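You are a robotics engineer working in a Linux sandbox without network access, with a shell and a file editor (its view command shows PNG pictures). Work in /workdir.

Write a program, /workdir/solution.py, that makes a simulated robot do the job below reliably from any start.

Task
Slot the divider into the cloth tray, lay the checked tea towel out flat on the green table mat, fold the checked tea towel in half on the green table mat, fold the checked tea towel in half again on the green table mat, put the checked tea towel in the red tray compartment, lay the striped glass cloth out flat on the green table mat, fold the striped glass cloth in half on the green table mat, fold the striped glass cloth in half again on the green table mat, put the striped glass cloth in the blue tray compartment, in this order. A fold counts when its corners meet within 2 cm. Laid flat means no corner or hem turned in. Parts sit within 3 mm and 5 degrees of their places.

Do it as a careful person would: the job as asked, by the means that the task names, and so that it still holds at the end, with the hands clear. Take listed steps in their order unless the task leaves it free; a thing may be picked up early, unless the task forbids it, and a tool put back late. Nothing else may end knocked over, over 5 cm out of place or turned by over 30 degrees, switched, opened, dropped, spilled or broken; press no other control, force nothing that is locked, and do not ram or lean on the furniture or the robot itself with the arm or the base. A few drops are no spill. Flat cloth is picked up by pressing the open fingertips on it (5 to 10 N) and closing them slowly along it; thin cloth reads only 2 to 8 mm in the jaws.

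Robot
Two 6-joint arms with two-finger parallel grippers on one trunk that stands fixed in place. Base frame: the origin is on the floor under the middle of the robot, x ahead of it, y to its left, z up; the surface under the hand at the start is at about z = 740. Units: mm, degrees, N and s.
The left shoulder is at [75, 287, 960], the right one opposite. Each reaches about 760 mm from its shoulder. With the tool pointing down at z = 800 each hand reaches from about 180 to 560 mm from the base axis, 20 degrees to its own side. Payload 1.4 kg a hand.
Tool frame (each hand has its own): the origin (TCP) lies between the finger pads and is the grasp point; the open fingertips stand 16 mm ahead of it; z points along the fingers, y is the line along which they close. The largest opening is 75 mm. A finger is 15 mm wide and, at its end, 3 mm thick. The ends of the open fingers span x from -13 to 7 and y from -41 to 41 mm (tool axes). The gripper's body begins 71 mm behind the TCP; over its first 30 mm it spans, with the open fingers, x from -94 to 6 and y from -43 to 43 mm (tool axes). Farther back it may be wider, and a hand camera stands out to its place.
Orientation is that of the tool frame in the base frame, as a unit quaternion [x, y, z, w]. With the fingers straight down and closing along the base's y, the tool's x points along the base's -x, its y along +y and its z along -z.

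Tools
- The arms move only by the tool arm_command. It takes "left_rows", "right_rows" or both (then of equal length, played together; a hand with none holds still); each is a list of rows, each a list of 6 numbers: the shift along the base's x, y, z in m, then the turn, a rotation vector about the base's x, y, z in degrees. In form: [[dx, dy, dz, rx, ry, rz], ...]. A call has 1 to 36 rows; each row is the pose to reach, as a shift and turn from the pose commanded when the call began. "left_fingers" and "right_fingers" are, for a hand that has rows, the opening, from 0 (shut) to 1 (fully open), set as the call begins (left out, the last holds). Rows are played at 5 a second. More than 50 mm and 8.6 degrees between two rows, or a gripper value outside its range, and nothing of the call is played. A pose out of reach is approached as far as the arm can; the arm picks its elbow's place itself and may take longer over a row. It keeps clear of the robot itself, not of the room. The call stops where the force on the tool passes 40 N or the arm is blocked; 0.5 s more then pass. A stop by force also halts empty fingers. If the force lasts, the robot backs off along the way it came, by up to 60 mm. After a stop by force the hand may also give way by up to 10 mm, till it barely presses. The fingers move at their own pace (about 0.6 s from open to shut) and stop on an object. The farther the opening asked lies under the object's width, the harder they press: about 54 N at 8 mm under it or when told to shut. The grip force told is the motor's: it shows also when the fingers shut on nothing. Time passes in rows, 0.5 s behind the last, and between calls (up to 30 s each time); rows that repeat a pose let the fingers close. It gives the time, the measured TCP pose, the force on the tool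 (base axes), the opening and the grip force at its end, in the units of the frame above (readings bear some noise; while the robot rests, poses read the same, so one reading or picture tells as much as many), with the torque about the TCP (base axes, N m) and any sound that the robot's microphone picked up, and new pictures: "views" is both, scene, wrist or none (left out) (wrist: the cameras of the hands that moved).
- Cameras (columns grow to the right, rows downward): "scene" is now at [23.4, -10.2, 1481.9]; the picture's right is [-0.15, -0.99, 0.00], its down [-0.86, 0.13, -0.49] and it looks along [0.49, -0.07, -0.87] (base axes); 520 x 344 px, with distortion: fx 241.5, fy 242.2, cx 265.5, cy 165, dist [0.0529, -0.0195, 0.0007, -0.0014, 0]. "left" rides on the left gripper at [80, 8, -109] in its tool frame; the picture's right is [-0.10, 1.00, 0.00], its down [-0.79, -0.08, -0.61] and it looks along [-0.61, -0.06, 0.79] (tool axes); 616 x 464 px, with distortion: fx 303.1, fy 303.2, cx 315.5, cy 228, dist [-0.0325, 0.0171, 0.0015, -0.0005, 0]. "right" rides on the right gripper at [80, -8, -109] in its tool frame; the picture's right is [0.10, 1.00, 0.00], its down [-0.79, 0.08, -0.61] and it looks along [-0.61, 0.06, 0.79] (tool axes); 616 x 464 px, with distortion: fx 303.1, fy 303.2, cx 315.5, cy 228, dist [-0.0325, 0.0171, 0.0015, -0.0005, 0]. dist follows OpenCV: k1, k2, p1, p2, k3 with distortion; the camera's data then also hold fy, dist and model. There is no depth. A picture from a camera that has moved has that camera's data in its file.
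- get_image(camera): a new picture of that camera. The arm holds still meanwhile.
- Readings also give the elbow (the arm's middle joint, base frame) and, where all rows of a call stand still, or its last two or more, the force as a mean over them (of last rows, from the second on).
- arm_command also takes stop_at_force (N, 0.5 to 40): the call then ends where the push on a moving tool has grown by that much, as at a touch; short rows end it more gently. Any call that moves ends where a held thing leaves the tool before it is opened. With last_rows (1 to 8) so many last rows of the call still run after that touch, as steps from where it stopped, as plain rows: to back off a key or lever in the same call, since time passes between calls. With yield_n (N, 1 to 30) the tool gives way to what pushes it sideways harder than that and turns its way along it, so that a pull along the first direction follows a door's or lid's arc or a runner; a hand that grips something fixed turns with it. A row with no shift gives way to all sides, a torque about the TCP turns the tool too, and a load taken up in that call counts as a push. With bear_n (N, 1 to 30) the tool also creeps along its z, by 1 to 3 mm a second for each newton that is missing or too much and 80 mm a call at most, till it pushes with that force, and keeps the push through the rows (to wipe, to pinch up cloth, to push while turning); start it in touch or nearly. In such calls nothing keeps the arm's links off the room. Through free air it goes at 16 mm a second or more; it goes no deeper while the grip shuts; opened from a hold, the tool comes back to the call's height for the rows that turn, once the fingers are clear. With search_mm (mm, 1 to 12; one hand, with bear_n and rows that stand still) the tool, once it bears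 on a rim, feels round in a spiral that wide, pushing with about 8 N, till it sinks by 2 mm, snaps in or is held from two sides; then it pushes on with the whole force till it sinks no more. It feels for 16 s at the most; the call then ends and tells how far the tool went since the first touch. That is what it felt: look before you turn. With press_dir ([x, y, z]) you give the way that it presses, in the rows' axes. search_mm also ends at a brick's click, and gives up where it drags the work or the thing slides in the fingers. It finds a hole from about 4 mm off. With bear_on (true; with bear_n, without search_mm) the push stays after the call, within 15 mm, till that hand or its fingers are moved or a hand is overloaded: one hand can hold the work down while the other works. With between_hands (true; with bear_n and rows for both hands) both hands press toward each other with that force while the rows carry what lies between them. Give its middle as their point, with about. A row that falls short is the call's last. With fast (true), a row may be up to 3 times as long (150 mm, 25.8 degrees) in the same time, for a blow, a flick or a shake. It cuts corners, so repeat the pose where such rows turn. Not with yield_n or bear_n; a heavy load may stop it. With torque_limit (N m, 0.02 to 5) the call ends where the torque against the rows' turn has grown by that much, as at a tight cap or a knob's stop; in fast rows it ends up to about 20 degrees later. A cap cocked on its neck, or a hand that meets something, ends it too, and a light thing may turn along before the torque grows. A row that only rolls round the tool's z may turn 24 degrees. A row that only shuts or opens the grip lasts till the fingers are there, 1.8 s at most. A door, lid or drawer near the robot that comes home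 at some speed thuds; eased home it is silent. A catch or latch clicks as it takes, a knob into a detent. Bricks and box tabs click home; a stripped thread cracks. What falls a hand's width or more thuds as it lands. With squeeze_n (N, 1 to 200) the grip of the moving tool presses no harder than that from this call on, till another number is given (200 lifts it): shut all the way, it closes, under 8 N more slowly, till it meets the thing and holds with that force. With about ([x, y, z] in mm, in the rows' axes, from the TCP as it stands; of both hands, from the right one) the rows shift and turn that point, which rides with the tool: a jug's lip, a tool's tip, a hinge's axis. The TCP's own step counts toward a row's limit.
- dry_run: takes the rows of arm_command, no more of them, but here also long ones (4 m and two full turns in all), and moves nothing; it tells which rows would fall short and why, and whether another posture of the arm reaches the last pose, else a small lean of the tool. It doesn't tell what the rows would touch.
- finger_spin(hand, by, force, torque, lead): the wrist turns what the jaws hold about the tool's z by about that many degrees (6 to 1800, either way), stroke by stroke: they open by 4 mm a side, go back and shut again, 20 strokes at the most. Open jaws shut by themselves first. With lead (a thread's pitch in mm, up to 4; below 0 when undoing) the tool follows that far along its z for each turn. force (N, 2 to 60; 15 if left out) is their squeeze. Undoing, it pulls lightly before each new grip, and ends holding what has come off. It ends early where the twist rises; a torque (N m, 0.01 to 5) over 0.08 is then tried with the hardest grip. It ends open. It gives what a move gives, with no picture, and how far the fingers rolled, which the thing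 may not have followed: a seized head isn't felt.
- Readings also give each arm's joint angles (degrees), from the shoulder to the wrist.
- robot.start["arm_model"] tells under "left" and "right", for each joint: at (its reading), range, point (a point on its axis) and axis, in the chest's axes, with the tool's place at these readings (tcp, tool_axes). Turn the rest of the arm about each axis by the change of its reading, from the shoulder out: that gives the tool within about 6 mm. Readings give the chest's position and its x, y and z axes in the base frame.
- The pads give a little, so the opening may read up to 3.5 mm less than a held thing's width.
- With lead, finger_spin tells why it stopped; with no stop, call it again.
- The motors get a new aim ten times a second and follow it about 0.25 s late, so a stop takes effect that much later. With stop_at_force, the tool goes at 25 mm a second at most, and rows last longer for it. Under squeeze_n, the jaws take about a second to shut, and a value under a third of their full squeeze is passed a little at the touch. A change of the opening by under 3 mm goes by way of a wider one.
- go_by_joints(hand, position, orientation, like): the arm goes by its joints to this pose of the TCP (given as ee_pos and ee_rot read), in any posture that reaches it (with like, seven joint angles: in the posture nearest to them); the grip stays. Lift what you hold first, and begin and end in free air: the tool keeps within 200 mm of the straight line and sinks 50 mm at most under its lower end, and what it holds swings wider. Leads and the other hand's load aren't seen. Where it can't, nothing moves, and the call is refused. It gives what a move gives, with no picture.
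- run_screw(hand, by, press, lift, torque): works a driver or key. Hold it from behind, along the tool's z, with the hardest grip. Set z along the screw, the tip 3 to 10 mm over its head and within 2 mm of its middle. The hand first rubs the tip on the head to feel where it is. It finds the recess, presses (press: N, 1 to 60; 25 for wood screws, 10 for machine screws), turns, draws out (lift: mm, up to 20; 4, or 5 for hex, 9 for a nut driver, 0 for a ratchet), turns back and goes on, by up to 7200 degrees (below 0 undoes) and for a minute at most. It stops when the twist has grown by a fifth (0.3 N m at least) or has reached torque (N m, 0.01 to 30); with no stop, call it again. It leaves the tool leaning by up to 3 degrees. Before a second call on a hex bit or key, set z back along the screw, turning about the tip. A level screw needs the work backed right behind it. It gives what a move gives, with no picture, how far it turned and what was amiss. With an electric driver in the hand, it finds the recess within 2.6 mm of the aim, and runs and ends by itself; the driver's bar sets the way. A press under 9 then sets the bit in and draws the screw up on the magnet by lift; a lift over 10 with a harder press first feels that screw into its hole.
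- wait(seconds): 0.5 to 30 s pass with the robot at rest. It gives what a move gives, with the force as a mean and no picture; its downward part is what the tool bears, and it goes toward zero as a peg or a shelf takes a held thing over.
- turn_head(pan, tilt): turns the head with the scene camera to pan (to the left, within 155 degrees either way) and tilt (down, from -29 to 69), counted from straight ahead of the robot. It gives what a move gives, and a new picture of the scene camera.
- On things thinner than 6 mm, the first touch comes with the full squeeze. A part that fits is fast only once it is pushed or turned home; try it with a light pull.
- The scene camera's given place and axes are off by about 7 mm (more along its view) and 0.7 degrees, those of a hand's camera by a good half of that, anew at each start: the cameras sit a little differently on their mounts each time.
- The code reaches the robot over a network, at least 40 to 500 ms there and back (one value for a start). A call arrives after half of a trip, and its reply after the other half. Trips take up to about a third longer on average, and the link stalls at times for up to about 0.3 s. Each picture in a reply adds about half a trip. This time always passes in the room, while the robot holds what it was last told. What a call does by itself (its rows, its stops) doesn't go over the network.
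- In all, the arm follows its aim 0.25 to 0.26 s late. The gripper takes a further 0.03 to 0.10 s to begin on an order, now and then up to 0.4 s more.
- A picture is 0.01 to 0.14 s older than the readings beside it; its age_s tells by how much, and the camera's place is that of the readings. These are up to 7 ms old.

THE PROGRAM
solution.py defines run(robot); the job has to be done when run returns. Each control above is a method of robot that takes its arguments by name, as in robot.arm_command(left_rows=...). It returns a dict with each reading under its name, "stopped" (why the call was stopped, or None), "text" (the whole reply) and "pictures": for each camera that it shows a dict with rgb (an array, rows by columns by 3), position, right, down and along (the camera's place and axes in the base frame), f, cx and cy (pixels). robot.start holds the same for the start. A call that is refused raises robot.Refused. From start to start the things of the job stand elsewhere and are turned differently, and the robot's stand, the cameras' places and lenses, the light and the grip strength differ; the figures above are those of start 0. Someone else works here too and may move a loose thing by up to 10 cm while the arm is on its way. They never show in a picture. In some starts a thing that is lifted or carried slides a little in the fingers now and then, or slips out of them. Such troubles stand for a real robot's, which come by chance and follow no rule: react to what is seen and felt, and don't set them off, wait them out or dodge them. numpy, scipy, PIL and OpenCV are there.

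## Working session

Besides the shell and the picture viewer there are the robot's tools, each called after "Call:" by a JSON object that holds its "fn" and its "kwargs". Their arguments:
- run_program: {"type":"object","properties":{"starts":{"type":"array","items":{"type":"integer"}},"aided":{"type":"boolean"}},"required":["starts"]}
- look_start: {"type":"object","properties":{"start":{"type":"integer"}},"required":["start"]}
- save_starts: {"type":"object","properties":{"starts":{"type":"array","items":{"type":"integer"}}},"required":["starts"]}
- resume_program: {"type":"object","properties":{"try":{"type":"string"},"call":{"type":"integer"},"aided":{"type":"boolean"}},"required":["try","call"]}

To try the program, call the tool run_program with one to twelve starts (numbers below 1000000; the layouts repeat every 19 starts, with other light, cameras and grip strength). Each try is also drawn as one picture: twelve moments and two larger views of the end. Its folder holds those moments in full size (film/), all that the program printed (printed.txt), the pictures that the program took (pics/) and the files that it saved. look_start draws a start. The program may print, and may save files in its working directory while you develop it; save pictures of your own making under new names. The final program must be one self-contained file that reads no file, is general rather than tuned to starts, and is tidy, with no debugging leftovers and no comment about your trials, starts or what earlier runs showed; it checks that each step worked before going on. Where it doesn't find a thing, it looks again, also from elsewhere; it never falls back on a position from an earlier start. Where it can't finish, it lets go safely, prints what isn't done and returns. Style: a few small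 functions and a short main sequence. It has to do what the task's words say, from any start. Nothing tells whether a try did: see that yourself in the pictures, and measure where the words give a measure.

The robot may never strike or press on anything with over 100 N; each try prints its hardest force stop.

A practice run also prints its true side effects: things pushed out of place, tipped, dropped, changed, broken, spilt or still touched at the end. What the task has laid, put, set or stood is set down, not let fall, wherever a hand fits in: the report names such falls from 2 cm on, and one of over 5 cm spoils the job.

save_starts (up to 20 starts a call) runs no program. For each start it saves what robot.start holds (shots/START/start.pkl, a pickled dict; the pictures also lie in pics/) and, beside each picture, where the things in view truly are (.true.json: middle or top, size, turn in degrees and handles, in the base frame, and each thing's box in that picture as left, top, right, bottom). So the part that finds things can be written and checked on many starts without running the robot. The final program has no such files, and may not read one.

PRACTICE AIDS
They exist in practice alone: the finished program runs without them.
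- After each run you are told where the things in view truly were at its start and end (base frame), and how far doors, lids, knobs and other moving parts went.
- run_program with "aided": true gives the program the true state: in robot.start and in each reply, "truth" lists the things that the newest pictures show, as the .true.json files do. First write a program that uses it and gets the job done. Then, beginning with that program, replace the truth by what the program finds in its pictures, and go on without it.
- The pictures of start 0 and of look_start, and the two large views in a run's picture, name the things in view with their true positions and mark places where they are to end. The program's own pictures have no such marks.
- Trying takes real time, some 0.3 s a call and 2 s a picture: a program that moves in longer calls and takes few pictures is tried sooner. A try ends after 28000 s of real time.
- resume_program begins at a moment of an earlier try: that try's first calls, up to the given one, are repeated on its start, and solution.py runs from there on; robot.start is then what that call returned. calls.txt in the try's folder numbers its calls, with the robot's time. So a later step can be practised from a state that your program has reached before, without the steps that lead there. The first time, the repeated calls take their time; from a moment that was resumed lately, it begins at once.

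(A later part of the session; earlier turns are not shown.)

View /workdir/v.png

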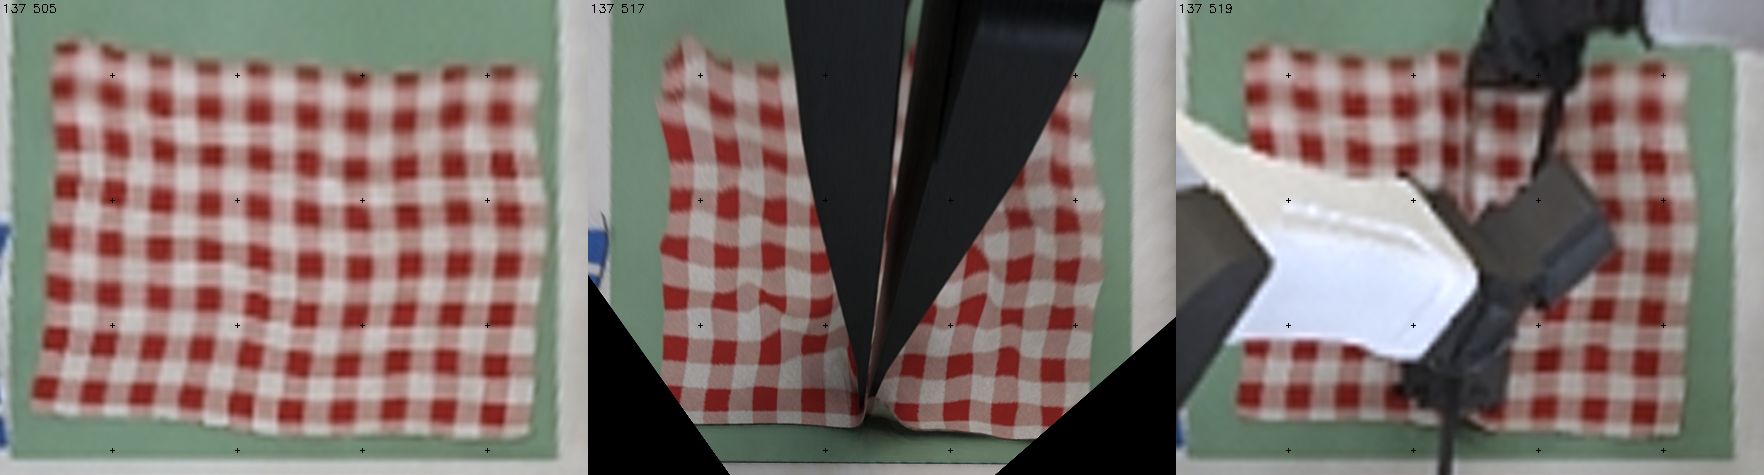

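```bash
cd /workdir; ls; ls dev; wc -l dev/p*.py; cat dev/p1_core.py
```

```text
all_scene.png
dev
dev_bak1
dev_bak2
dev_bak3
pics
runs
shots
solution.py
start0
tab.py
v.png
v1.png
v2.png
__pycache__
build.py
cal1.py
cal2.py
cal3.py
cal4.py
cal5.py
cal6.py
cal7.py
clr.py
dbg.py
e1.py
e10.py
e11.py
e12.py
e13.py
e14.py
e15.py
e16.py
e17.py
e18.py
e19.py
e2.py
e20.py
e21.py
e22.py
e23.py
e24.py
e25.py
e3.py
e4.py
e5.py
e6.py
e7.py
e8.py
e9.py
exp.py
flats.py
full.py
kin.py
last.sh
lg.sh
lib0.py
lock
mont.py
off.py
p1_core.py
p2_divider.py
p3_cloth.py
p4_fold.py
p5_job.py
rows.py
tv.py
wtop.py
  533 dev/p1_core.py
  228 dev/p2_divider.py
   84 dev/p3_cloth.py
  209 dev/p4_fold.py
  100 dev/p5_job.py
 1154 total
import re

import cv2
import numpy as np
from scipy import ndimage as ndi
from scipy.optimize import least_squares
from scipy.spatial.transform import Rotation

# Lengths are mm and angles degrees. The frame is the base frame as the head camera sees the mat in it.
TABLE_Z, MAT_Z = 740.0, 741.0
MAT_SIZE = (560.0, 440.0)
TIP = np.array([7.0, 0.0, 16.0])                    # between the fingertips' points, in tool axes
TIP_EDGES = np.array([[7.2, -39, 16], [7.2, 39, 16]])  # what a hand camera sees as the open fingers' points
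JOINT_STIFFNESS = np.array([80.0, 80, 80, 10, 10, 10])  # N m per radian
WHITE = 190.0                                       # the table's grey level in a balanced picture
UP = np.array([0.0, 0.0, 1.0])


class Trouble(Exception):
    """A step that could not be done."""


class Mishap(Exception):
    """A move or grasp that went wrong, after which the step may be tried again."""


# ---------------------------------------------------------------- geometry

def turn(vector):
    """Rotation matrix of a rotation vector in degrees."""
    return cv2.Rodrigues(np.radians(np.asarray(vector, float)))[0]


def turn_vector(matrix):
    return Rotation.from_matrix(matrix).as_rotvec(degrees=True)


def unit(vector):
    return np.asarray(vector, float) / (np.linalg.norm(vector) + 1e-9)


def heading(vector):
    return float(np.degrees(np.arctan2(vector[1], vector[0])))


def towards(angle):
    return np.array([np.cos(np.radians(angle)), np.sin(np.radians(angle))])


def left_of(vector):
    return np.array([-vector[1], vector[0]])


def wrap(angle, period=360.0):
    return (angle + period / 2) % period - period / 2


def at(xy, z):
    return np.array([xy[0], xy[1], z], float)


def facing(yaw, lean=0.0):
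    """Fingers down and closing across `yaw`, their tips swung towards `yaw` by `lean`."""
    return turn([0, 0, yaw]) @ turn([0, -lean, 0]) @ np.diag([-1.0, 1.0, -1.0])


def between(a, b, share):
    return a[0] + (b[0] - a[0]) * share, turn(turn_vector(b[1] @ a[1].T) * share) @ a[1]


def steps_between(a, b, shift, angle):
    return 1 + int(max(np.linalg.norm(b[0] - a[0]) / shift, np.linalg.norm(turn_vector(b[1] @ a[1].T)) / angle))


def rectangle(centre, yaw, size):
    """Corners, anticlockwise from the far right one."""
    along, across = towards(yaw) * size[0] / 2, towards(yaw + 90) * size[1] / 2
    return np.array([centre[:2] + a * along + b * across for a, b in ((1, -1), (1, 1), (-1, 1), (-1, -1))])


def within(corners, places, margin=0.0):
    """Which places lie within an anticlockwise polygon."""
    return np.all([(places - a) @ left_of(unit(b - a)) > margin for a, b in zip(corners, np.roll(corners, -1, 0))], 0)


# ---------------------------------------------------------------- pictures

class View:
    """A picture with its camera; `white` is the colour that this camera gives the table."""

    def __init__(self, picture, white=WHITE):
        self.rgb = np.clip(np.asarray(picture["rgb"]) * (WHITE / white), 0, 255).astype(np.uint8)
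        self.place = np.array(picture["position"], float)
        self.axes = Rotation.from_matrix(np.array([picture[k] for k in ("right", "down", "along")]).T).as_matrix()
        self.lens = np.array([[picture["f"], 0, picture["cx"]],
                              [0, picture.get("fy", picture["f"]), picture["cy"]], [0, 0, 1.0]])
        self.dist = np.array(picture.get("dist", np.zeros(5)), float)

    def rays(self, pixels):
        pixels = np.asarray(pixels, float).reshape(-1, 1, 2)
        flat = (cv2.undistortPoints(pixels, self.lens, self.dist) if len(pixels) else pixels).reshape(-1, 2)
        return np.c_[flat, np.ones(len(flat))]

    def ground(self, pixels, z):
        """Where the pixels' rays meet the level z."""
        rays = self.rays(pixels) @ self.axes.T
        return (self.place + rays * ((z - self.place[2]) / np.minimum(rays[:, 2:], -1e-3)))[:, :2]

    def pixels(self, points):
        local = (np.asarray(points, float).reshape(-1, 3) - self.place) @ self.axes
        x, y = np.clip(local[:, :2] / np.maximum(local[:, 2:], 1.0), -1.6, 1.6).T
        k1, k2, p1, p2, k3 = self.dist
        r2 = x * x + y * y
        radial = 1 + r2 * (k1 + r2 * (k2 + r2 * k3))
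        bent = np.c_[x * radial + 2 * p1 * x * y + p2 * (r2 + 2 * x * x), y * radial + p1 * (r2 + 2 * y * y) + 2 * p2 * x * y]
        return bent * np.diag(self.lens)[:2] + self.lens[:2, 2]


class Plan:
    """A picture redrawn as a map of the table."""

    def __init__(self, view, z=MAT_Z + 2, step=2.0, box=(230, 890, -300, 520)):
        self.origin, self.step = np.array([box[0], box[2]], float), step
        self.places = np.stack(np.meshgrid(np.arange(*box[:2], step), np.arange(*box[2:], step), indexing="ij"), -1)
        pixels = view.pixels(np.c_[self.places.reshape(-1, 2), np.full(self.places[..., 0].size, z)])
        self.pixels = pixels.reshape(self.places.shape).astype(np.float32)
        self.seen = ((self.pixels > 1) & (self.pixels < np.array(view.rgb.shape[1::-1]) - 2)).all(2)
        self.rgb = self.redraw(view.rgb)

    def redraw(self, image):
        return cv2.remap(image, self.pixels, None, cv2.INTER_CUBIC)

    def border(self, mask):
        contours, _ = cv2.findContours(mask.astype(np.uint8), cv2.RETR_EXTERNAL, cv2.CHAIN_APPROX_NONE)
        return self.origin + self.step * max(contours, key=cv2.contourArea)[:, 0, ::-1]


def remounted(place, axes, shift):
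    """A camera pose moved by six numbers in its own axes."""
    return place + axes @ shift[:3], axes @ turn(shift[3:6])


def blobs(mask, least):
    labels, count = ndi.label(mask)
    return np.isin(labels, 1 + np.flatnonzero(np.bincount(labels.ravel(), minlength=count + 1)[1:] >= least))


def is_green(rgb):
    r, g, b = cv2.GaussianBlur(rgb.astype(np.float32), (0, 0), 0.7).transpose(2, 0, 1)
    return (g - (r + b) / 2 > 0.11 * ((r + g + b) / 3 + 15)) & (g > 1.04 * r) & (g > 1.04 * b)


def dyed(rgb, colour, depth=1.35):
    r, g, b = cv2.GaussianBlur(rgb.astype(np.float32), (0, 0), 0.7).transpose(2, 0, 1) + 8
    return (r > depth * g) & (g < 1.35 * b) if colour == "red" else (b > 1.25 * r) & (b > 1.1 * g)


def outline(rgb, mask, reach=4.0):
    """The mask's border to a fraction of a pixel, its outward normals, and the colours inside and outside."""
    gy, gx = np.gradient(cv2.GaussianBlur(mask.astype(np.float32), (0, 0), 2.0))
    v, u = np.nonzero(mask & ~ndi.binary_erosion(mask, border_value=1))
    normals = -np.c_[gx[v, u], gy[v, u]]
    normals /= np.linalg.norm(normals, axis=1, keepdims=True) + 1e-9
    steps = np.arange(-reach + 0.5, reach + 0.6, 0.5)
    line = np.c_[u, v][:, None] + normals[:, None] * steps[:, None]
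    colours = np.stack([ndi.map_coordinates(rgb[..., c].astype(np.float32), [line[..., 1], line[..., 0]], order=1)
                        for c in range(3)], -1)
    inner, outer = colours[:, :3].mean(1), colours[:, -3:].mean(1)
    change = inner - outer
    share = ((colours - outer[:, None]) * change[:, None]).sum(2) / ((change ** 2).sum(1, keepdims=True) + 1e-6)
    points = np.c_[u, v] + normals * (steps[0] - 0.25 + 0.5 * np.clip(share, 0, 1).sum(1))[:, None]
    keep = (line.min((1, 2)) > 1) & (line.max(1) < np.array(mask.shape[::-1]) - 2).all(1)
    return points[keep], normals[keep], inner[keep], outer[keep]


def straight_run(points, tolerance):
    """Which of the points lie on their best line."""
    pairs = np.random.default_rng(0).integers(len(points), size=(120, 2))
    steps = points[pairs[:, 1]] - points[pairs[:, 0]]
    lengths = np.linalg.norm(steps, axis=1, keepdims=True)
    normals = steps[:, ::-1] * [-1, 1] / (lengths + 1e-12)
    near = (np.abs(((points - points[pairs[:, :1]]) * normals[:, None]).sum(2)) < tolerance) & (lengths > 0)
    return near[near.sum(1).argmax()]


def side_lines(view, points, normals, z, yaw, least=40):
    """Sorts border pixels to the sides of a level rectangle; gives (side, ray) for two points of each side."""
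    if len(points) < least:
        return []
    ground = view.ground(points, z)
    outward = (view.ground(points + normals[:, ::-1] * [1, -1], z) - ground)[:, ::-1] * [1, -1]
    outward *= np.sign((outward * (view.ground(points + normals, z) - ground)).sum(1, keepdims=True))
    sides = np.round((np.degrees(np.arctan2(outward[:, 1], outward[:, 0])) - yaw) / 90).astype(int) % 4
    found = []
    for side in range(4):
        flat = view.rays(points)[sides == side, :2]
        if len(flat) >= least and len(flat := flat[straight_run(flat, 0.8 / view.lens[0, 0])]) >= least:
            _, spread, axes = np.linalg.svd(flat - flat.mean(0), full_matrices=False)
            found += [(side, np.r_[flat.mean(0) + end * axes[0] * spread[0] / len(flat) ** 0.5, 1]) for end in (-1, 1)]
    return found


def line_errors(place, axes, lines, corners, z):
    """How far, in about pixels, the sighted sides lie from those of a level rectangle."""
    if not lines:
        return np.zeros(0)
    sides, rays = np.array([side for side, _ in lines]), np.array([ray for _, ray in lines])
    corners = np.c_[corners, np.full(4, z)] - place
    planes = np.cross(corners[sides], corners[(sides + 1) % 4]) @ axes
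    return 300 * (planes * rays).sum(1) / np.hypot(planes[:, 0], planes[:, 1])


def mat_border(view):
    """Where the mat meets the bare table: pixels, outward normals and the table's colours."""
    points, normals, inner, outer = outline(view.rgb, blobs(ndi.binary_opening(is_green(view.rgb), iterations=2), 600))
    table = (outer.min(1) > 0.9 * inner[:, 1]) & (np.ptp(outer, axis=1) < 0.33 * outer.max(1))
    return points[table], normals[table], outer[table]


def mat_lines(view, yaw):
    return side_lines(view, *mat_border(view)[:2], MAT_Z, yaw)


def table_colour(pictures):
    """The colour that a camera gives the table: roughly that of its bright pixels, then that beside the mat."""
    colours = np.vstack([np.asarray(picture["rgb"], float)[::4, ::4].reshape(-1, 3) for picture in pictures])
    low, high = np.percentile(colours.min(1), [85, 97])
    rough = np.median(colours[(colours.min(1) >= low) & (colours.min(1) <= high)], axis=0)
    beside = np.vstack([mat_border(View(picture, rough))[2] for picture in pictures])
    return rough / WHITE * np.percentile(beside, 60, axis=0) if len(beside) > 50 else rough


def finger_points(rgb, guesses):
    """The points of the two dark fingers near the guessed pixels."""
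    found = []
    for u, v in guesses.astype(int):
        patch = cv2.resize(rgb[v - 35:v + 35, u - 35:u + 35, 1].astype(np.float32), None, fx=4, fy=4,
                           interpolation=cv2.INTER_CUBIC)
        labels, _ = ndi.label(patch < (np.percentile(patch, 4) + np.median(patch)) / 2)
        if not labels[-1].any():
            return None
        rows, columns = np.nonzero(labels == np.bincount(labels[-1][labels[-1] > 0]).argmax())
        point = rows < rows.min() + 12
        found.append([u - 35.4 + columns[point].mean() / 4, v - 37.4 + rows[point].mean() / 4])
    return np.array(found)


# ---------------------------------------------------------------- arms

class Arm:
    """Kinematics of one arm, and the gap between its readings and where it truly is."""

    JOINTS = [0, 1, 3, 4, 5, 6]
    # Joint offsets, sag of joints 2 to 4, shift of the foot, shift and turn of the camera: expected value and spread.
    USUAL = np.array([0, 0, 0, 0, 0, 0, 0.04, 0.08, 0.25, 0, 0, 0, 0, 0, 0, 0, 0, 0])
    SPREAD = np.array([1, 1, 1, 3, 2.5, 3.5, 0.02, 0.04, 0.15, 14, 12, 4, 4, 4, 8, 0.4, 0.4, 0.4])

    def __init__(self, side, start):
        model, chest = start["arm_model"][side], np.array(start["chest position"])
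        self.side, self.sign = side, 1 if side == "left" else -1
        self.zero, self.limits = np.array(model["at"])[self.JOINTS], np.array(model["range"])[self.JOINTS]
        self.axes = np.array([unit(model["axis"][j]) for j in self.JOINTS])
        self.points, self.tcp = np.array(model["point"])[self.JOINTS] + chest, model["tcp"] + chest
        self.tool = Rotation.from_matrix(np.array(model["tool_axes"]).T).as_matrix()
        self.errors = self.USUAL.copy()
        self.read(start)
        self.told = self.reading       # the commanded pose, in the readings' terms
        self.aim = self.pose           # the true pose that it stands for
        self.push, self.adrift = 0.0, False
        camera = View(start["pictures"][side])
        self.mount = self.reading[1].T @ (camera.place - self.reading[0]), self.reading[1].T @ camera.axes

    def read(self, reply):
        self.reading = (np.array(reply[self.side + "_ee_pos"], float),
                        Rotation.from_quat(reply[self.side + "_ee_rot"]).as_matrix())
        self.joints = np.array(reply[self.side + "_joint angles"], float)[self.JOINTS]
        self.force, self.width = np.array(reply[self.side + "_contact_force"]), reply[self.side + "_width"]

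    def chain(self, joints):
        """Tool place and axes, and each joint's point and axis."""
        axes, shift, points, pins = np.eye(3), np.zeros(3), [], []
        for point, axis, angle in zip(self.points, self.axes, joints - self.zero):
            points.append(axes @ point + shift)
            pins.append(axes @ axis)
            step = turn(axis * angle)
            shift, axes = shift + axes @ (point - step @ point), axes @ step
        return axes @ self.tcp + shift, axes @ self.tool, np.array(points), np.array(pins)

    def bearing(self, place):
        return heading(place[:2] - self.points[0, :2])

    def solve(self, place, axes):
        """Joint angles for a pose, and whether they reach it with room to spare."""
        joints = np.array([self.bearing(place) * self.axes[0, 2], 30, 80, 50, 90, 0])
        joints[5] = wrap(heading(axes[:, 1]) - 90 - self.bearing(place)) * np.sign(self.chain(joints)[3][5, 2])
        for _ in range(25):
            here, tool, points, pins = self.chain(joints)
            miss = np.r_[place - here, 200 * cv2.Rodrigues(axes @ tool.T)[0].ravel()]
            if np.linalg.norm(miss) < 0.2:
                return joints, joints[2] > 22
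            slopes = np.vstack([np.cross(pins, here - points).T, 200 * pins.T])
            step = np.degrees(np.linalg.solve(slopes.T @ slopes + 25 * np.eye(6), slopes.T @ miss))
            joints = np.clip(joints + step * min(1, 25 / np.abs(step).max()), self.limits[:, 0] + 3, self.limits[:, 1] - 3)
        return joints, False

    def gap(self, joints, errors=None):
        """The turn and shift that take read places to true ones in this posture."""
        errors = self.errors if errors is None else errors
        place, axes, points, pins = self.chain(joints)
        weights = [(1.5, (points[1] + points[2]) / 2), (1.0, (points[2] + points[3]) / 2),
                   (0.5, points[4]), (0.4, points[5]), (0.6, points[5] + 40 * axes[:, 2])]
        bent = joints + errors[:6]
        for j in (1, 2, 3):
            moment = sum(mass * (centre - points[j]) for mass, centre in weights[j - 1:])
            bent[j] += errors[5 + j] * 0.00981 * (pins[j, 1] * moment[0] - pins[j, 0] * moment[1])
        true_place, true_axes, _, _ = self.chain(bent)
        rotation = true_axes @ axes.T
        return rotation, true_place + errors[9:12] - rotation @ place

    @property
    def pose(self):
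        """Where the tool truly is."""
        rotation, shift = self.gap(self.joints)
        return rotation @ self.reading[0] + shift, rotation @ self.reading[1]

    def command(self, place, axes, push=0.0):
        """The pose to tell for a true pose; `push` (N) preloads the soft joints straight down."""
        told = place, axes
        for _ in range(2):
            joints, reached = self.solve(*told)
            rotation, shift = self.gap(joints)
            told = rotation.T @ (place - shift), rotation.T @ axes
        if push:
            here, tool, points, pins = self.chain(joints)
            torques = np.cross(pins, here - points) @ (-push * UP) / 1000
            there, sprung, _, _ = self.chain(joints + np.degrees(torques / JOINT_STIFFNESS))
            told = told[0] + there - here, sprung @ tool.T @ told[1]
        return told

    def reaches(self, place, axes):
        return self.solve(*self.command(place, axes))[1]

    def leaned(self, place, axes):
        """The axes, with the fingers swung away from the shoulder as far as the place needs."""
        pivot = np.r_[towards(self.bearing(place) - 90), 0]
        return next((tried for lean in range(0, 72, 4) if self.reaches(place, tried := turn(lean * pivot) @ axes)), axes)

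    def camera(self, view, joints, errors=None):
        rotation, shift = self.gap(joints, errors)
        errors = self.errors if errors is None else errors
        return remounted(rotation @ view.place + shift, rotation @ view.axes, errors[12:])

    def calibrate(self, sightings, mat):
        """Fits the errors to (view, joints, mat lines) sightings and to the fingers in them; gives the misfit."""
        view = sightings[0][0]
        local = (TIP_EDGES - self.mount[0]) @ self.mount[1]
        steady = np.percentile([s[0].rgb for s in sightings], 75, axis=0)
        seen = finger_points(steady, view.pixels(view.place + local @ view.axes.T))
        if seen is None:
            return np.inf

        def misfit(scaled):
            errors = self.USUAL + scaled * self.SPREAD
            tips = (local - errors[12:15]) @ turn(errors[15:])
            return np.concatenate([line_errors(*self.camera(v, q, errors), lines, mat, MAT_Z) for v, q, lines in sightings]
                                  + [600 * (tips / tips[:, 2:] - view.rays(seen))[:, :2].ravel(), scaled])

        fit = least_squares(misfit, least_squares(misfit, np.zeros(18), max_nfev=8).x, loss="soft_l1", f_scale=2, max_nfev=12)
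        self.errors = self.USUAL + fit.x * self.SPREAD
        return np.median(np.abs(fit.fun[:-22]))


class Rig:
    """The robot with its calibration: takes and gives true poses."""

    def __init__(self, robot):
        self.robot = robot
        self.left, self.right = self.arms = Arm("left", robot.start), Arm("right", robot.start)
        self.head_shift, self.whites = np.zeros(6), {}
        self.mat = None

    def take(self, reply):
        for arm in self.arms:
            arm.read(reply)
        return reply

    def look(self, arm=None):
        """A new picture from a hand, or from the head."""
        name = arm.side if arm else "scene"
        view = View(self.robot.get_image(camera=name)["pictures"][name], self.whites[name])
        view.place, view.axes = arm.camera(view, arm.joints) if arm else remounted(view.place, view.axes, self.head_shift)
        DBG.view(self, name, view)  #DBG
        return view

    def rows(self, paths, speed):
        """Commanded poses, five a second, along straight legs that all the given hands finish together."""
        rows, ends = {arm: [arm.told] for arm in paths}, {}
        legs = {arm: [(*arm.aim, arm.push)] + [(*pose, 0.0)[:3] for pose in path] for arm, path in paths.items()}
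        for k in range(1, max(map(len, legs.values()))):
            spans = {arm: (leg[k - 1], leg[k]) for arm, leg in legs.items() if k < len(leg)}
            pieces = max(steps_between(a, b, 90, 32) for a, b in spans.values())
            for share in np.arange(1, pieces + 1) / pieces:
                goals = {arm: rows[arm][-1] for arm in paths}
                for arm, (a, b) in spans.items():
                    place, axes = between(a, b, share)
                    ends[arm] = place, arm.leaned(place, axes), a[2] + (b[2] - a[2]) * share
                    goals[arm] = arm.command(*ends[arm])
                count = max(steps_between(rows[arm][-1], goals[arm], min(speed / 5, 48), 8) for arm in paths)
                for arm in paths:
                    rows[arm] += [between(rows[arm][-1], goals[arm], s / count) for s in range(1, count + 1)]
        return rows, ends

    def play(self, paths, speed=200.0, hold=0, fingers=None, **options):
        """Plays {arm: [(place, axes[, push]), ...]} together. Gives None, or why the robot stopped."""
        rows, ends = self.rows(paths, speed)
        rows = {arm: poses[1:] + poses[-1:] * hold for arm, poses in rows.items()}
        for first in range(0, max(map(len, rows.values())), 36):
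            call = {arm.side + "_fingers": float(np.clip(mm / 75, 0, 1)) for arm, mm in (fingers or {}).items()}
            for arm, poses in rows.items():
                call[arm.side + "_rows"] = [np.r_[(p - arm.told[0]) / 1000, turn_vector(a @ arm.told[1].T)].tolist()
                                            for p, a in poses[first:first + 36]]
            reply = self.take(self.robot.arm_command(**call, **options))
            short = max(map(float, re.findall(r"short by ([\d.]+) mm", reply["text"])), default=0.0)
            stop = reply["stopped"] or ("out of reach" if short > 8 else None)
            for arm, poses in rows.items():
                arm.told = poses[first:first + 36][-1]
                if stop:
                    arm.told, arm.aim, arm.push = arm.reading, arm.pose, 0.0
                elif arm in ends:
                    arm.aim, arm.push = ends[arm][:2], ends[arm][2]
                arm.adrift |= bool(stop) or "short by" in reply["text"]
            DBG.moved(self, paths, reply)  #DBG
            if stop:
                return stop
        return None

    def move(self, paths, **options):
        if stop := self.play(paths, **options):
            raise Mishap(stop)

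    def grip(self, fingers, squeeze=200, rows=1):
        """Sets {arm: opening} with the hands standing still."""
        self.play({arm: [] for arm in fingers}, hold=rows, fingers=fingers, squeeze_n=squeeze)

    def jump(self, arm, place, axes):
        """Goes through free air by the joints, which also renews the commanded pose."""
        axes = arm.leaned(place, axes)
        told = arm.command(place, axes)
        try:
            reply = self.take(self.robot.go_by_joints(hand=arm.side, position=told[0].tolist(),
                                                      orientation=Rotation.from_matrix(told[1]).as_quat().tolist()))
        except self.robot.Refused:
            return self.play({arm: [(place, axes)]})
        arm.told, arm.aim = (arm.reading, arm.pose) if reply["stopped"] else (told, (place, axes))
        arm.push, arm.adrift = 0.0, bool(reply["stopped"])
        DBG.moved(self, [arm], reply)  #DBG
        return reply["stopped"]

    def park(self, arms=None, wide=False):
        """Takes the hands up and aside, out of the head's view of the mat (wide: of the whole table)."""
        paths = {}
        for arm in arms or self.arms:
            bearing = arm.sign * (55 if wide else 12)
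            place = at(arm.points[0, :2] + 270 * towards(bearing), 960)
            rise = arm.aim[0] + UP * max(0.0, 850 - arm.aim[0][2])
            paths[arm] = [(rise, arm.aim[1]), (place, facing(bearing))]
        self.play(paths, speed=240, hold=1)
        for arm in paths:
            if arm.adrift:
                self.jump(arm, *paths[arm][-1])


def find_mat(rig):
    """Finds the mat, and corrects the head camera's pose by it."""
    for pan, tilt in ((0, 58), (-8, 54), (8, 62)):
        picture = rig.take(rig.robot.turn_head(pan=pan, tilt=tilt))["pictures"]["scene"]
        rig.whites["scene"] = table_colour([picture])
        view = View(picture, rig.whites["scene"])
        rows, columns = np.nonzero(blobs(ndi.binary_opening(is_green(view.rgb), iterations=2), 3000))
        if len(rows) == 0:
            continue
        centre, _, angle = cv2.minAreaRect(view.ground(np.c_[columns, rows], MAT_Z).astype(np.float32))
        lines = mat_lines(view, wrap(angle, 90))
        if len(lines) < 8:
            continue

        def misfit(x):
            seen = line_errors(*remounted(view.place, view.axes, x[3:]), lines, rectangle(x, x[2], MAT_SIZE), MAT_Z)
            return np.r_[seen / 0.3, x[3:] / [7, 7, 14, 0.7, 0.7, 0.7]]

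        fit = least_squares(misfit, np.r_[centre, wrap(angle, 90), np.zeros(6)])
        DBG.say("mat", fit.x, fit.fun[:8])  #DBG
        if np.abs(fit.fun).max() < 6:
            rig.mat_centre, rig.mat_yaw, rig.head_shift = fit.x[:2], fit.x[2], fit.x[3:]
            rig.mat = rectangle(rig.mat_centre, rig.mat_yaw, MAT_SIZE)
            return
    raise Trouble("the green mat is not to be seen")


def calibrate(rig, arm):
    """Looks at the mat's edges from several poses to learn where the hand truly is."""
    poses = [(-320, 90, 930, -15, 0), (-290, -10, 900, -60, 0), (-250, 170, 860, -45, 0), (-240, -60, 840, 10, 0),
             (-130, 130, 870, -95, 0), (-40, 160, 850, -20, 22), (-70, 20, 880, -55, 30), (-250, 120, 1040, -30, 20)]
    pictures, postures = [], []
    for attempt in range(2):
        for ahead, aside, z, yaw, lean in poses:
            place = rig.mat_centre + ahead * towards(rig.mat_yaw) + arm.sign * aside * towards(rig.mat_yaw + 90)
            rig.jump(arm, at(place, z + 25 * attempt), facing(rig.mat_yaw + arm.sign * yaw, lean))
            rig.take(rig.robot.wait(seconds=0.5))
            pictures.append(rig.robot.get_image(camera=arm.side)["pictures"][arm.side])
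            postures.append(arm.joints)
        rig.whites[arm.side] = table_colour(pictures)
        views = [View(picture, rig.whites[arm.side]) for picture in pictures]
        sightings = [(view, joints, mat_lines(view, rig.mat_yaw)) for view, joints in zip(views, postures)]
        misfit = arm.calibrate(sightings, rig.mat)
        arm.aim = arm.pose
        DBG.say("cal", arm.side, misfit, arm.errors, [len(s[2]) // 2 for s in sightings])  #DBG
        if misfit < 2.5 and sum(len(s[2]) for s in sightings) >= 24:
            return
    raise Trouble(f"the {arm.side} hand cannot tell its place from the mat")


def search(rig, finder, name, arm):
    """What the finder makes of the head's picture, or else of the hand's from several places."""
    for place in (None, None, (250, 250, 1030), (330, 100, 1030), (250, 400, 1030)):
        if place:
            rig.play({arm: [(np.array(place) * [1.0, arm.sign, 1.0], facing(0, -8))]}, hold=2)
        found = finder(rig.look(arm if place else None))
        if found is not None:
            return found
        if not place:
            rig.park(wide=True)
    raise Trouble(f"the {name} is not to be seen")
```

```bash
cd /workdir; cat dev/p3_cloth.py; cat dev/p4_fold.py
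```

```text
# ---------------------------------------------------------------- seeing cloth

def closed(mask, radius):
    return ndi.distance_transform_edt(ndi.distance_transform_edt(~mask) <= radius) > radius


def cloth_mask(plan, mat, colour):
    """The cloth of that colour: on the mat all that is not green, beside it what its pattern spans."""
    beside_tray = (plan.places - mat[0]) @ unit(mat[1] - mat[0]) > -30
    own = blobs(dyed(plan.rgb, colour) & beside_tray, 60 / plan.step ** 2)
    other = blobs(dyed(plan.rgb, "blue" if colour == "red" else "red") & beside_tray, 60 / plan.step ** 2)
    mask = closed(own, 24 / plan.step) | within(mat, plan.places, 4) & ~is_green(plan.rgb) & plan.seen
    if other.any():
        mask &= ndi.distance_transform_edt(~own) < ndi.distance_transform_edt(~other)
    labels, count = ndi.label(ndi.binary_opening(mask, iterations=2))
    votes = np.bincount(labels[own], minlength=count + 2)[1:]
    return ndi.binary_fill_holes(labels == 1 + votes.argmax()) if votes.max() * plan.step ** 2 > 1500 else None


def four_corners(border):
    """The widest quadrangle within a border, anticlockwise, with blurred corners sharpened."""
    hull = cv2.convexHull(border.astype(np.float32))[:, 0].astype(float)
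    cross = hull[:, None, 0] * hull[:, 1] - hull[:, None, 1] * hull[:, 0]
    areas = cross[:, :, None] + cross[None] + cross.T[:, None]
    i, j = np.unravel_index(np.ptp(areas, axis=2).argmax(), cross.shape)
    corners = hull[[i, areas[i, j].argmin(), j, areas[i, j].argmax()]]
    sharp = corners.copy()
    for k, corner in enumerate(corners):
        distances, lines = np.linalg.norm(border - corner, axis=1), []
        sides = [unit(corners[(k + turn_by) % 4] - corner) for turn_by in (-1, 1)]
        for side, other in (sides, sides[::-1]):
            run = border[(distances > 10) & (distances < 45) & ((border - corner) @ (side - other) > 0)]
            if len(run) > 5:
                normal = np.linalg.svd(run - run.mean(0))[2][1]
                lines.append(np.r_[normal, normal @ run.mean(0)])
        if len(lines) == 2:
            meeting = np.linalg.lstsq(np.array(lines)[:, :2], np.array(lines)[:, 2], rcond=None)[0]
            if np.linalg.norm(meeting - corner) < 8:
                sharp[k] = meeting
    return sharp


def matched(corners, goal):
    """The corners in the order of the goal's."""
    return max((np.roll(corners, k, 0) for k in range(4)), key=lambda c: ((c - c.mean(0)) * (goal - goal.mean(0))).sum())


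def yaw_of(corners):
    return heading(corners[0] + corners[1] - corners[2] - corners[3] - left_of(corners[1] + corners[2] - corners[0] - corners[3]))


def sides_of(corners):
    """Lengths of the far, left, near and right sides."""
    return np.linalg.norm(np.roll(corners, -1, 0) - corners, axis=1)


class Shape:
    """A cloth's outline on the table; its corners run anticlockwise from the far right one."""

    def __init__(self, plan, mask, mat):
        self.border, self.area = plan.border(mask), mask.sum() * plan.step ** 2
        self.middle, self.on_mat = plan.places[mask].mean(0), within(mat, plan.places[mask]).mean()
        self.corners = matched(four_corners(self.border), mat)

    def depths(self, points):
        """How far the points lie inside the outline."""
        return np.array([cv2.pointPolygonTest(self.border.astype(np.float32), tuple(map(float, p)), True) for p in points])

    def fit(self, size):
        """The rectangle of that size that hugs the outline best, and by how much each side falls short of it."""
        def outside(pose):
            local = (self.border[::3] - pose[:2]) @ np.array([towards(pose[2]), towards(pose[2] + 90)]).T
            return (np.abs(local) - np.divide(size, 2)).max(1)

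        pose = least_squares(lambda x: np.where((d := outside(x)) > 0, d, -3 * np.log1p(np.abs(d) / 3)),
                             np.r_[self.corners.mean(0), yaw_of(self.corners)], diff_step=None, x_scale=[1, 1, 0.3]).x
        corners = rectangle(pose, pose[2], size)
        return corners, np.array([-self.depths(np.linspace(corners[k], corners[(k + 1) % 4], 25)) for k in range(4)])

    def span(self, a, b):
        """Where the line through two points leaves the cloth."""
        along = unit(b - a)
        reach = ((self.border - a) @ along)[np.abs((self.border - a) @ left_of(along)) < 10]
        return a + along * (reach.min() + 2), a + along * (reach.max() - 2)
# ---------------------------------------------------------------- handling cloth

FAR, NEAR = [1, 0], [2, 3]                          # pairs of corners, the left one first


def tip(xy, height, axes, push=0.0):
    """A pose given by its fingertips and their height over the mat."""
    return at(xy, MAT_Z + height) - axes @ TIP, axes, push


def stance(arm, xy, yaw=None, lean=0):
    """The most upright axes, from that lean on, with both fingertips level that reach a spot on the table."""
    for tried in range(lean, 48, 3):
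        axes = facing(arm.bearing(xy) if yaw is None else yaw, tried)
        if arm.reaches(*tip(xy, 0, axes)[:2]):
            return axes
    raise Mishap("a spot on the cloth is out of reach")


def rolled(arm, axes, angle):
    """The axes with the wrist swung to its own side, away from the other arm."""
    return turn([-arm.sign * angle, 0, 0]) @ axes


def touch(rig, spots, opening, push, roll=0):
    """Sets the open fingertips of {arm: (xy, axes)} on the cloth."""
    rig.move({arm: [tip(xy, 75, rolled(arm, axes, roll)), tip(xy, 25, axes)] for arm, (xy, axes) in spots.items()},
             fingers=dict.fromkeys(spots, opening), squeeze_n=200)
    rig.move({arm: [tip(xy, 8, axes)] for arm, (xy, axes) in spots.items()}, speed=50, hold=1)
    aims = {arm: xy + (arm.aim[0] - arm.pose[0])[:2] for arm, (xy, _) in spots.items()}
    rig.move({arm: [tip(aims[arm], 2, axes, push)] for arm, (_, axes) in spots.items()}, speed=50, hold=1)


def check_hold(arms):
    if any(arm.width < 0.45 for arm in arms):
        raise Mishap("the fingers hold no cloth")


def pinch(rig, spots, opening=50, roll=0, least=1.0):
    """Bunches the cloth between the fingers, at least so thick."""
    for push in (7, 10):
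        touch(rig, spots, opening, push, roll)
        rig.grip(dict.fromkeys(spots, 0), squeeze=6, rows=8 if opening > 55 else 6)
        rig.grip(dict.fromkeys(spots, 0), squeeze=50)
        spots = {arm: spot for arm, spot in spots.items() if arm.width < least}
        if not spots:
            return
        rig.grip(dict.fromkeys(spots, opening))
    raise Mishap("the fingers catch too little cloth")


def sweep_off(rig, arms, way):
    """Eases the fingers open and draws them off a fold, upwards and along `way`."""
    poses = {arm: arm.aim for arm in arms}
    for ahead, height, opening, speed in ((6, 0, 18, 30), (36, 22, 18, 60), (42, 60, 45, 100)):
        rig.move({arm: [(place + at(ahead * way, height), axes)] for arm, (place, axes) in poses.items()},
                 speed=speed, hold=int(height == 0), fingers=dict.fromkeys(arms, opening))


def unpinch(rig, spots, opening, ways):
    """Presses the pinches of {arm: (xy, axes)} down and opens them out along their ways."""
    rig.move({arm: [tip(xy, 1, axes, 5)] for arm, (xy, axes) in spots.items()}, speed=50, hold=1)
    rig.move({arm: [tip(xy + ways[arm], 1, axes, 5)] for arm, (xy, axes) in spots.items()},
             speed=120, hold=3, fingers=dict.fromkeys(spots, opening), squeeze_n=200)


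def inset(corners, k, depth):
    return corners[k] + depth * (unit(corners[(k + 1) % 4] - corners[k]) + unit(corners[k - 1] - corners[k]))


def fetch(rig, corners, goal):
    """Draws the cloth towards the goal by its leading corner, along its diagonal at the last."""
    k = ((goal - goal.mean(0)) @ (goal.mean(0) - corners.mean(0))).argmax()
    start, end = inset(corners, k, 16 if DBG.slide else 22), inset(goal, k, 10 if DBG.slide else 20)
    bend = np.array([start[0], end[1] + np.clip(start[1] - end[1], *np.multiply([-0.8, 0.8], abs(end[0] - start[0])))])
    way = np.vstack([np.linspace(start, bend, 5), np.linspace(bend, end, 7)[1:]])
    arm = rig.left if np.linalg.norm(start - rig.right.points[0, :2]) > 590 else rig.right
    way = [xy for xy in way if np.linalg.norm(xy - arm.points[0, :2]) < 620] or [start]
    axes = stance(arm, start)
    if DBG.slide:
        touch(rig, {arm: (start, axes)}, 8, 5)
        rig.move({arm: [tip(xy, 0, axes, 5) for xy in way]}, speed=110, hold=1)
        rig.move({arm: [raised(arm.pose, 40)]}, speed=100)
        return
    pinch(rig, {arm: (start, axes)})
    rig.move({arm: [tip(start, 20, axes)] + [tip(xy, 25, axes) for xy in way] + [tip(way[-1], 4, axes)]}, speed=150, hold=1)
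    rig.grip({arm: 40})


def stroke(rig, ways, push=4):
    """Slides the cloth under the fingertips, {arm: (from, to)}."""
    axes = {arm: stance(arm, max(way, key=lambda xy: np.linalg.norm(xy - arm.points[0, :2])), arm.bearing(way[0]))
            for arm, way in ways.items()}
    touch(rig, {arm: (way[0], axes[arm]) for arm, way in ways.items()}, 8, push)
    rig.move({arm: [tip(way[1], 0, axes[arm], push)] for arm, way in ways.items()}, speed=70, hold=1)
    rig.move({arm: [raised(arm.pose, 40)] for arm in ways}, speed=100)


def smooth(rig, corners, goal):
    """Strokes the two corners that are the most amiss to their places, and a little outwards."""
    amiss = goal - corners
    need = np.linalg.norm(amiss, axis=1) + (amiss * (goal - goal.mean(0))).sum(1) / 250
    pair = max((NEAR, FAR, [1, 3], [2, 0]), key=lambda pair: need[pair].sum())
    stroke(rig, {arm: (inset(corners, k, 12), inset(goal, k, 11) + unit(amiss[k]) * min(4, np.linalg.norm(amiss[k]) / 2)
                       + 7 * unit(goal[k] - goal[other])) for arm, k, other in zip(rig.arms, pair, pair[::-1])})


def hang(rig, corners, goal, pair):
    """Lifts the cloth clear by two neighbouring corners and trails it down flat; by the far ones, in over the table's edge."""
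    ahead, depth = unit(goal[0] - goal[3]), np.linalg.norm(goal[0] - goal[3]) - 20
    way, spots, ends = ahead if pair == FAR else -ahead, {}, {}
    for arm, k, other in zip(rig.arms, pair, pair[::-1]):
        along = unit(corners[other] - corners[k])
        inward = left_of(along) * np.sign(left_of(along) @ (corners.mean(0) - corners[k]))
        spots[arm] = (xy := corners[k] + 38 * along + 24 * inward), stance(arm, xy, wrap(heading(inward), 180), 12)
        ends[arm] = goal[k] - 51 * arm.sign * left_of(ahead) - 20 * way

    def carry(*steps, **options):
        rig.move({arm: [tip(xy - back * way, height, facing(heading(ahead), lean)) for back, height, lean in steps]
                  for arm, xy in ends.items()}, **options)
        check_hold(ends)

    pinch(rig, spots, 40)
    rig.move({arm: [raised(arm.aim, 60)] for arm in ends}, speed=100)
    if pair == FAR:
        carry((0.6 * depth, depth + 40, 20), speed=170)
        carry((depth + 80, depth + 50, 12), (depth + 80, depth - 65, 12), (0.4 * depth, 50, 45), (50, 25, 45), (8, 10, 45), speed=150)
    else:
        carry((0.5 * depth, depth + 40, 12), speed=170)
        carry((depth + 30, depth + 30, 12), (depth, depth - 15, 12), (0.4 * depth, 50, 12), (50, 25, 0), (8, 10, 0), speed=150)
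    axes = facing(heading(ahead), 45 if pair == FAR else 0)
    unpinch(rig, {arm: (xy, axes) for arm, xy in ends.items()}, 48, {arm: 22 * arm.sign * left_of(ahead) + 4 * way for arm in ends})
    rig.move({arm: [raised(arm.pose, 25), raised(arm.pose, 70)] for arm in ends}, speed=100, fingers=dict.fromkeys(ends, 60))


def fold_sideways(rig, shape, size):
    """Lifts the cloth by the ends of its middle line, which runs away from the robot, and lays it down doubled."""
    left, right, corners = rig.left, rig.right, shape.corners
    near, far = shape.span(corners[2:].mean(0), corners[:2].mean(0))
    along, lay = unit(far - near), -left_of(unit(far - near))
    near, far = near + 26 * along + DBG.o[0] * lay, far - 24 * along + DBG.o[1] * lay
    spots = {right: (far, stance(right, far, heading(along), 30)), left: (near, stance(left, near, heading(along), 24))}
    drop = size[1] / 2 - 14

    def carry(*steps, **options):
        rig.move({arm: [tip(xy + (ahead - drop / 2) * lay - arm.sign * spread * along, height, rolled(arm, axes, rolls[arm is right]))
                        for ahead, height, spread, *rolls in steps] for arm, (xy, axes) in spots.items()}, **options)
        check_hold(spots)

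    pinch(rig, {right: spots[right]}, 44)
    rig.move({right: [tip(far, 5, spots[right][1]), tip(far, 8, rolled(right, spots[right][1], 30))]})
    pinch(rig, {left: spots[left]}, 44, roll=10)
    carry((drop / 2, 25, 0, 15, 25), (drop / 2, 50, 2, 15, 25), (drop / 2, drop + 22, 2, 15, 25), (-18, drop + 22, 2, 15, 25),
          speed=100, hold=3)
    carry((12, drop - 10, 2, 15, 25), (0.78 * drop, 0.25 * drop, 2, 10, 30), (drop + 2, 12, 2, 3, 40), (drop + 12, 8, 0, 0, 40),
          speed=80, hold=1)
    sweep_off(rig, spots, lay)


def fold_crossways(rig, shape, size):
    """Lifts the doubled cloth by the ends of its middle line, hands facing each other, and trails it down towards the robot."""
    ends = shape.span(shape.corners[1:3].mean(0), shape.corners[[0, 3]].mean(0))
    along, lay = unit(ends[1] - ends[0]), -left_of(unit(ends[1] - ends[0]))
    depth, lean = (24, 24) if size[1] > 180 else (18, 38)
    spots = {arm: (xy := end + arm.sign * depth * along + DBG.o[2] * lay, stance(arm, xy, heading(arm.sign * along), lean))
             for arm, end in zip(rig.arms, ends)}
    drop, last = size[0] / 2 - 36, np.mean(ends, 0)[0] - (rig.mat_centre[0] - MAT_SIZE[0] / 2 + 75)
    first = last - drop - 15

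    def carry(*steps, **options):
        rig.move({arm: [tip(xy + ahead * lay - arm.sign * spread * along, height, turn(tilt * at(left_of(lay), 0)) @ axes)
                        for ahead, height, spread, tilt in steps] for arm, (xy, axes) in spots.items()}, **options)
        check_hold(spots)

    pinch(rig, spots, 72, least=2.5)
    DBG.both(rig, "pinch2")  #DBG
    carry((0, 25, 0, 0), (0, 50, 4, 0), (0, drop + 25, 4, 10), (first - 110, drop + 25, 4, 30), speed=100, hold=2)
    DBG.all3(rig, "hang2")  #DBG
    carry((first - 110, drop + 5, 4, 30), (first, drop - 20, 4, 30), (first + 0.4 * drop, 0.6 * drop, 4, 38),
          (first + 0.8 * drop, 0.28 * drop, 4, 45), (last - 8, 12, 4, 45), (last, 9, 0, 45), speed=70, hold=1)
    sweep_off(rig, spots, lay)


def slide(rig, corners, middle, yaw):
    """Slides the folded cloth over the mat under the right hand's spread fingertips."""
    arm, start = rig.right, corners.mean(0)
    axes = stance(arm, max(start, middle, key=lambda xy: np.linalg.norm(xy - arm.points[0, :2])), yaw)
    touch(rig, {arm: (start, turn([0, 0, yaw_of(corners) - yaw]) @ axes)}, 70, 4)
    rig.move({arm: [tip(middle + 6 * unit(middle - start), 2, axes, 4)]}, speed=70, hold=1)
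    rig.move({arm: [raised(arm.pose, 50)]}, speed=100)


def draw_in(rig, corners, place, yaw):
    """Takes the folded cloth by the middle of its right edge and draws it over the tray's wall to its place."""
    arm, edge, way = rig.right, corners[[0, 3]].mean(0), towards(yaw - 90)
    outward = towards(yaw_of(corners) - 90)
    end = place + way * (np.linalg.norm(edge - corners.mean(0)) - 35)
    axes = stance(arm, end, yaw)
    first = turn(5 * at(left_of(outward), 0)) @ stance(arm, edge, yaw_of(corners), round(np.degrees(np.arccos(-axes[2, 2]))))
    touch(rig, {arm: (edge - 16 * outward, first)}, 48, 7)
    for opening in (40, 32, 24, 16, 8):                 # the finger on the cloth stays put, so the layers do not roll
        rig.move({arm: [tip(edge - (40 - opening / 2) * outward, 2, first, 7)]}, hold=1, fingers={arm: opening}, squeeze_n=200)
    rig.grip({arm: 0}, squeeze=50)
    start = edge - 38 * outward
    rig.move({arm: [tip(start, 20, first), tip(start + 45 * outward, 85, axes), tip(end - 130 * way, 85, axes)]}, speed=90)
    check_hold([arm])
    rig.move({arm: [tip(end - 30 * way, 60, axes), tip(end, 30, axes), tip(end, 14, axes)]}, speed=90, hold=1)
    rig.grip({arm: 22})
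    rig.move({arm: [tip(end + 20 * way, 16, axes), tip(end + 22 * way, 75, axes)]}, speed=60)
```

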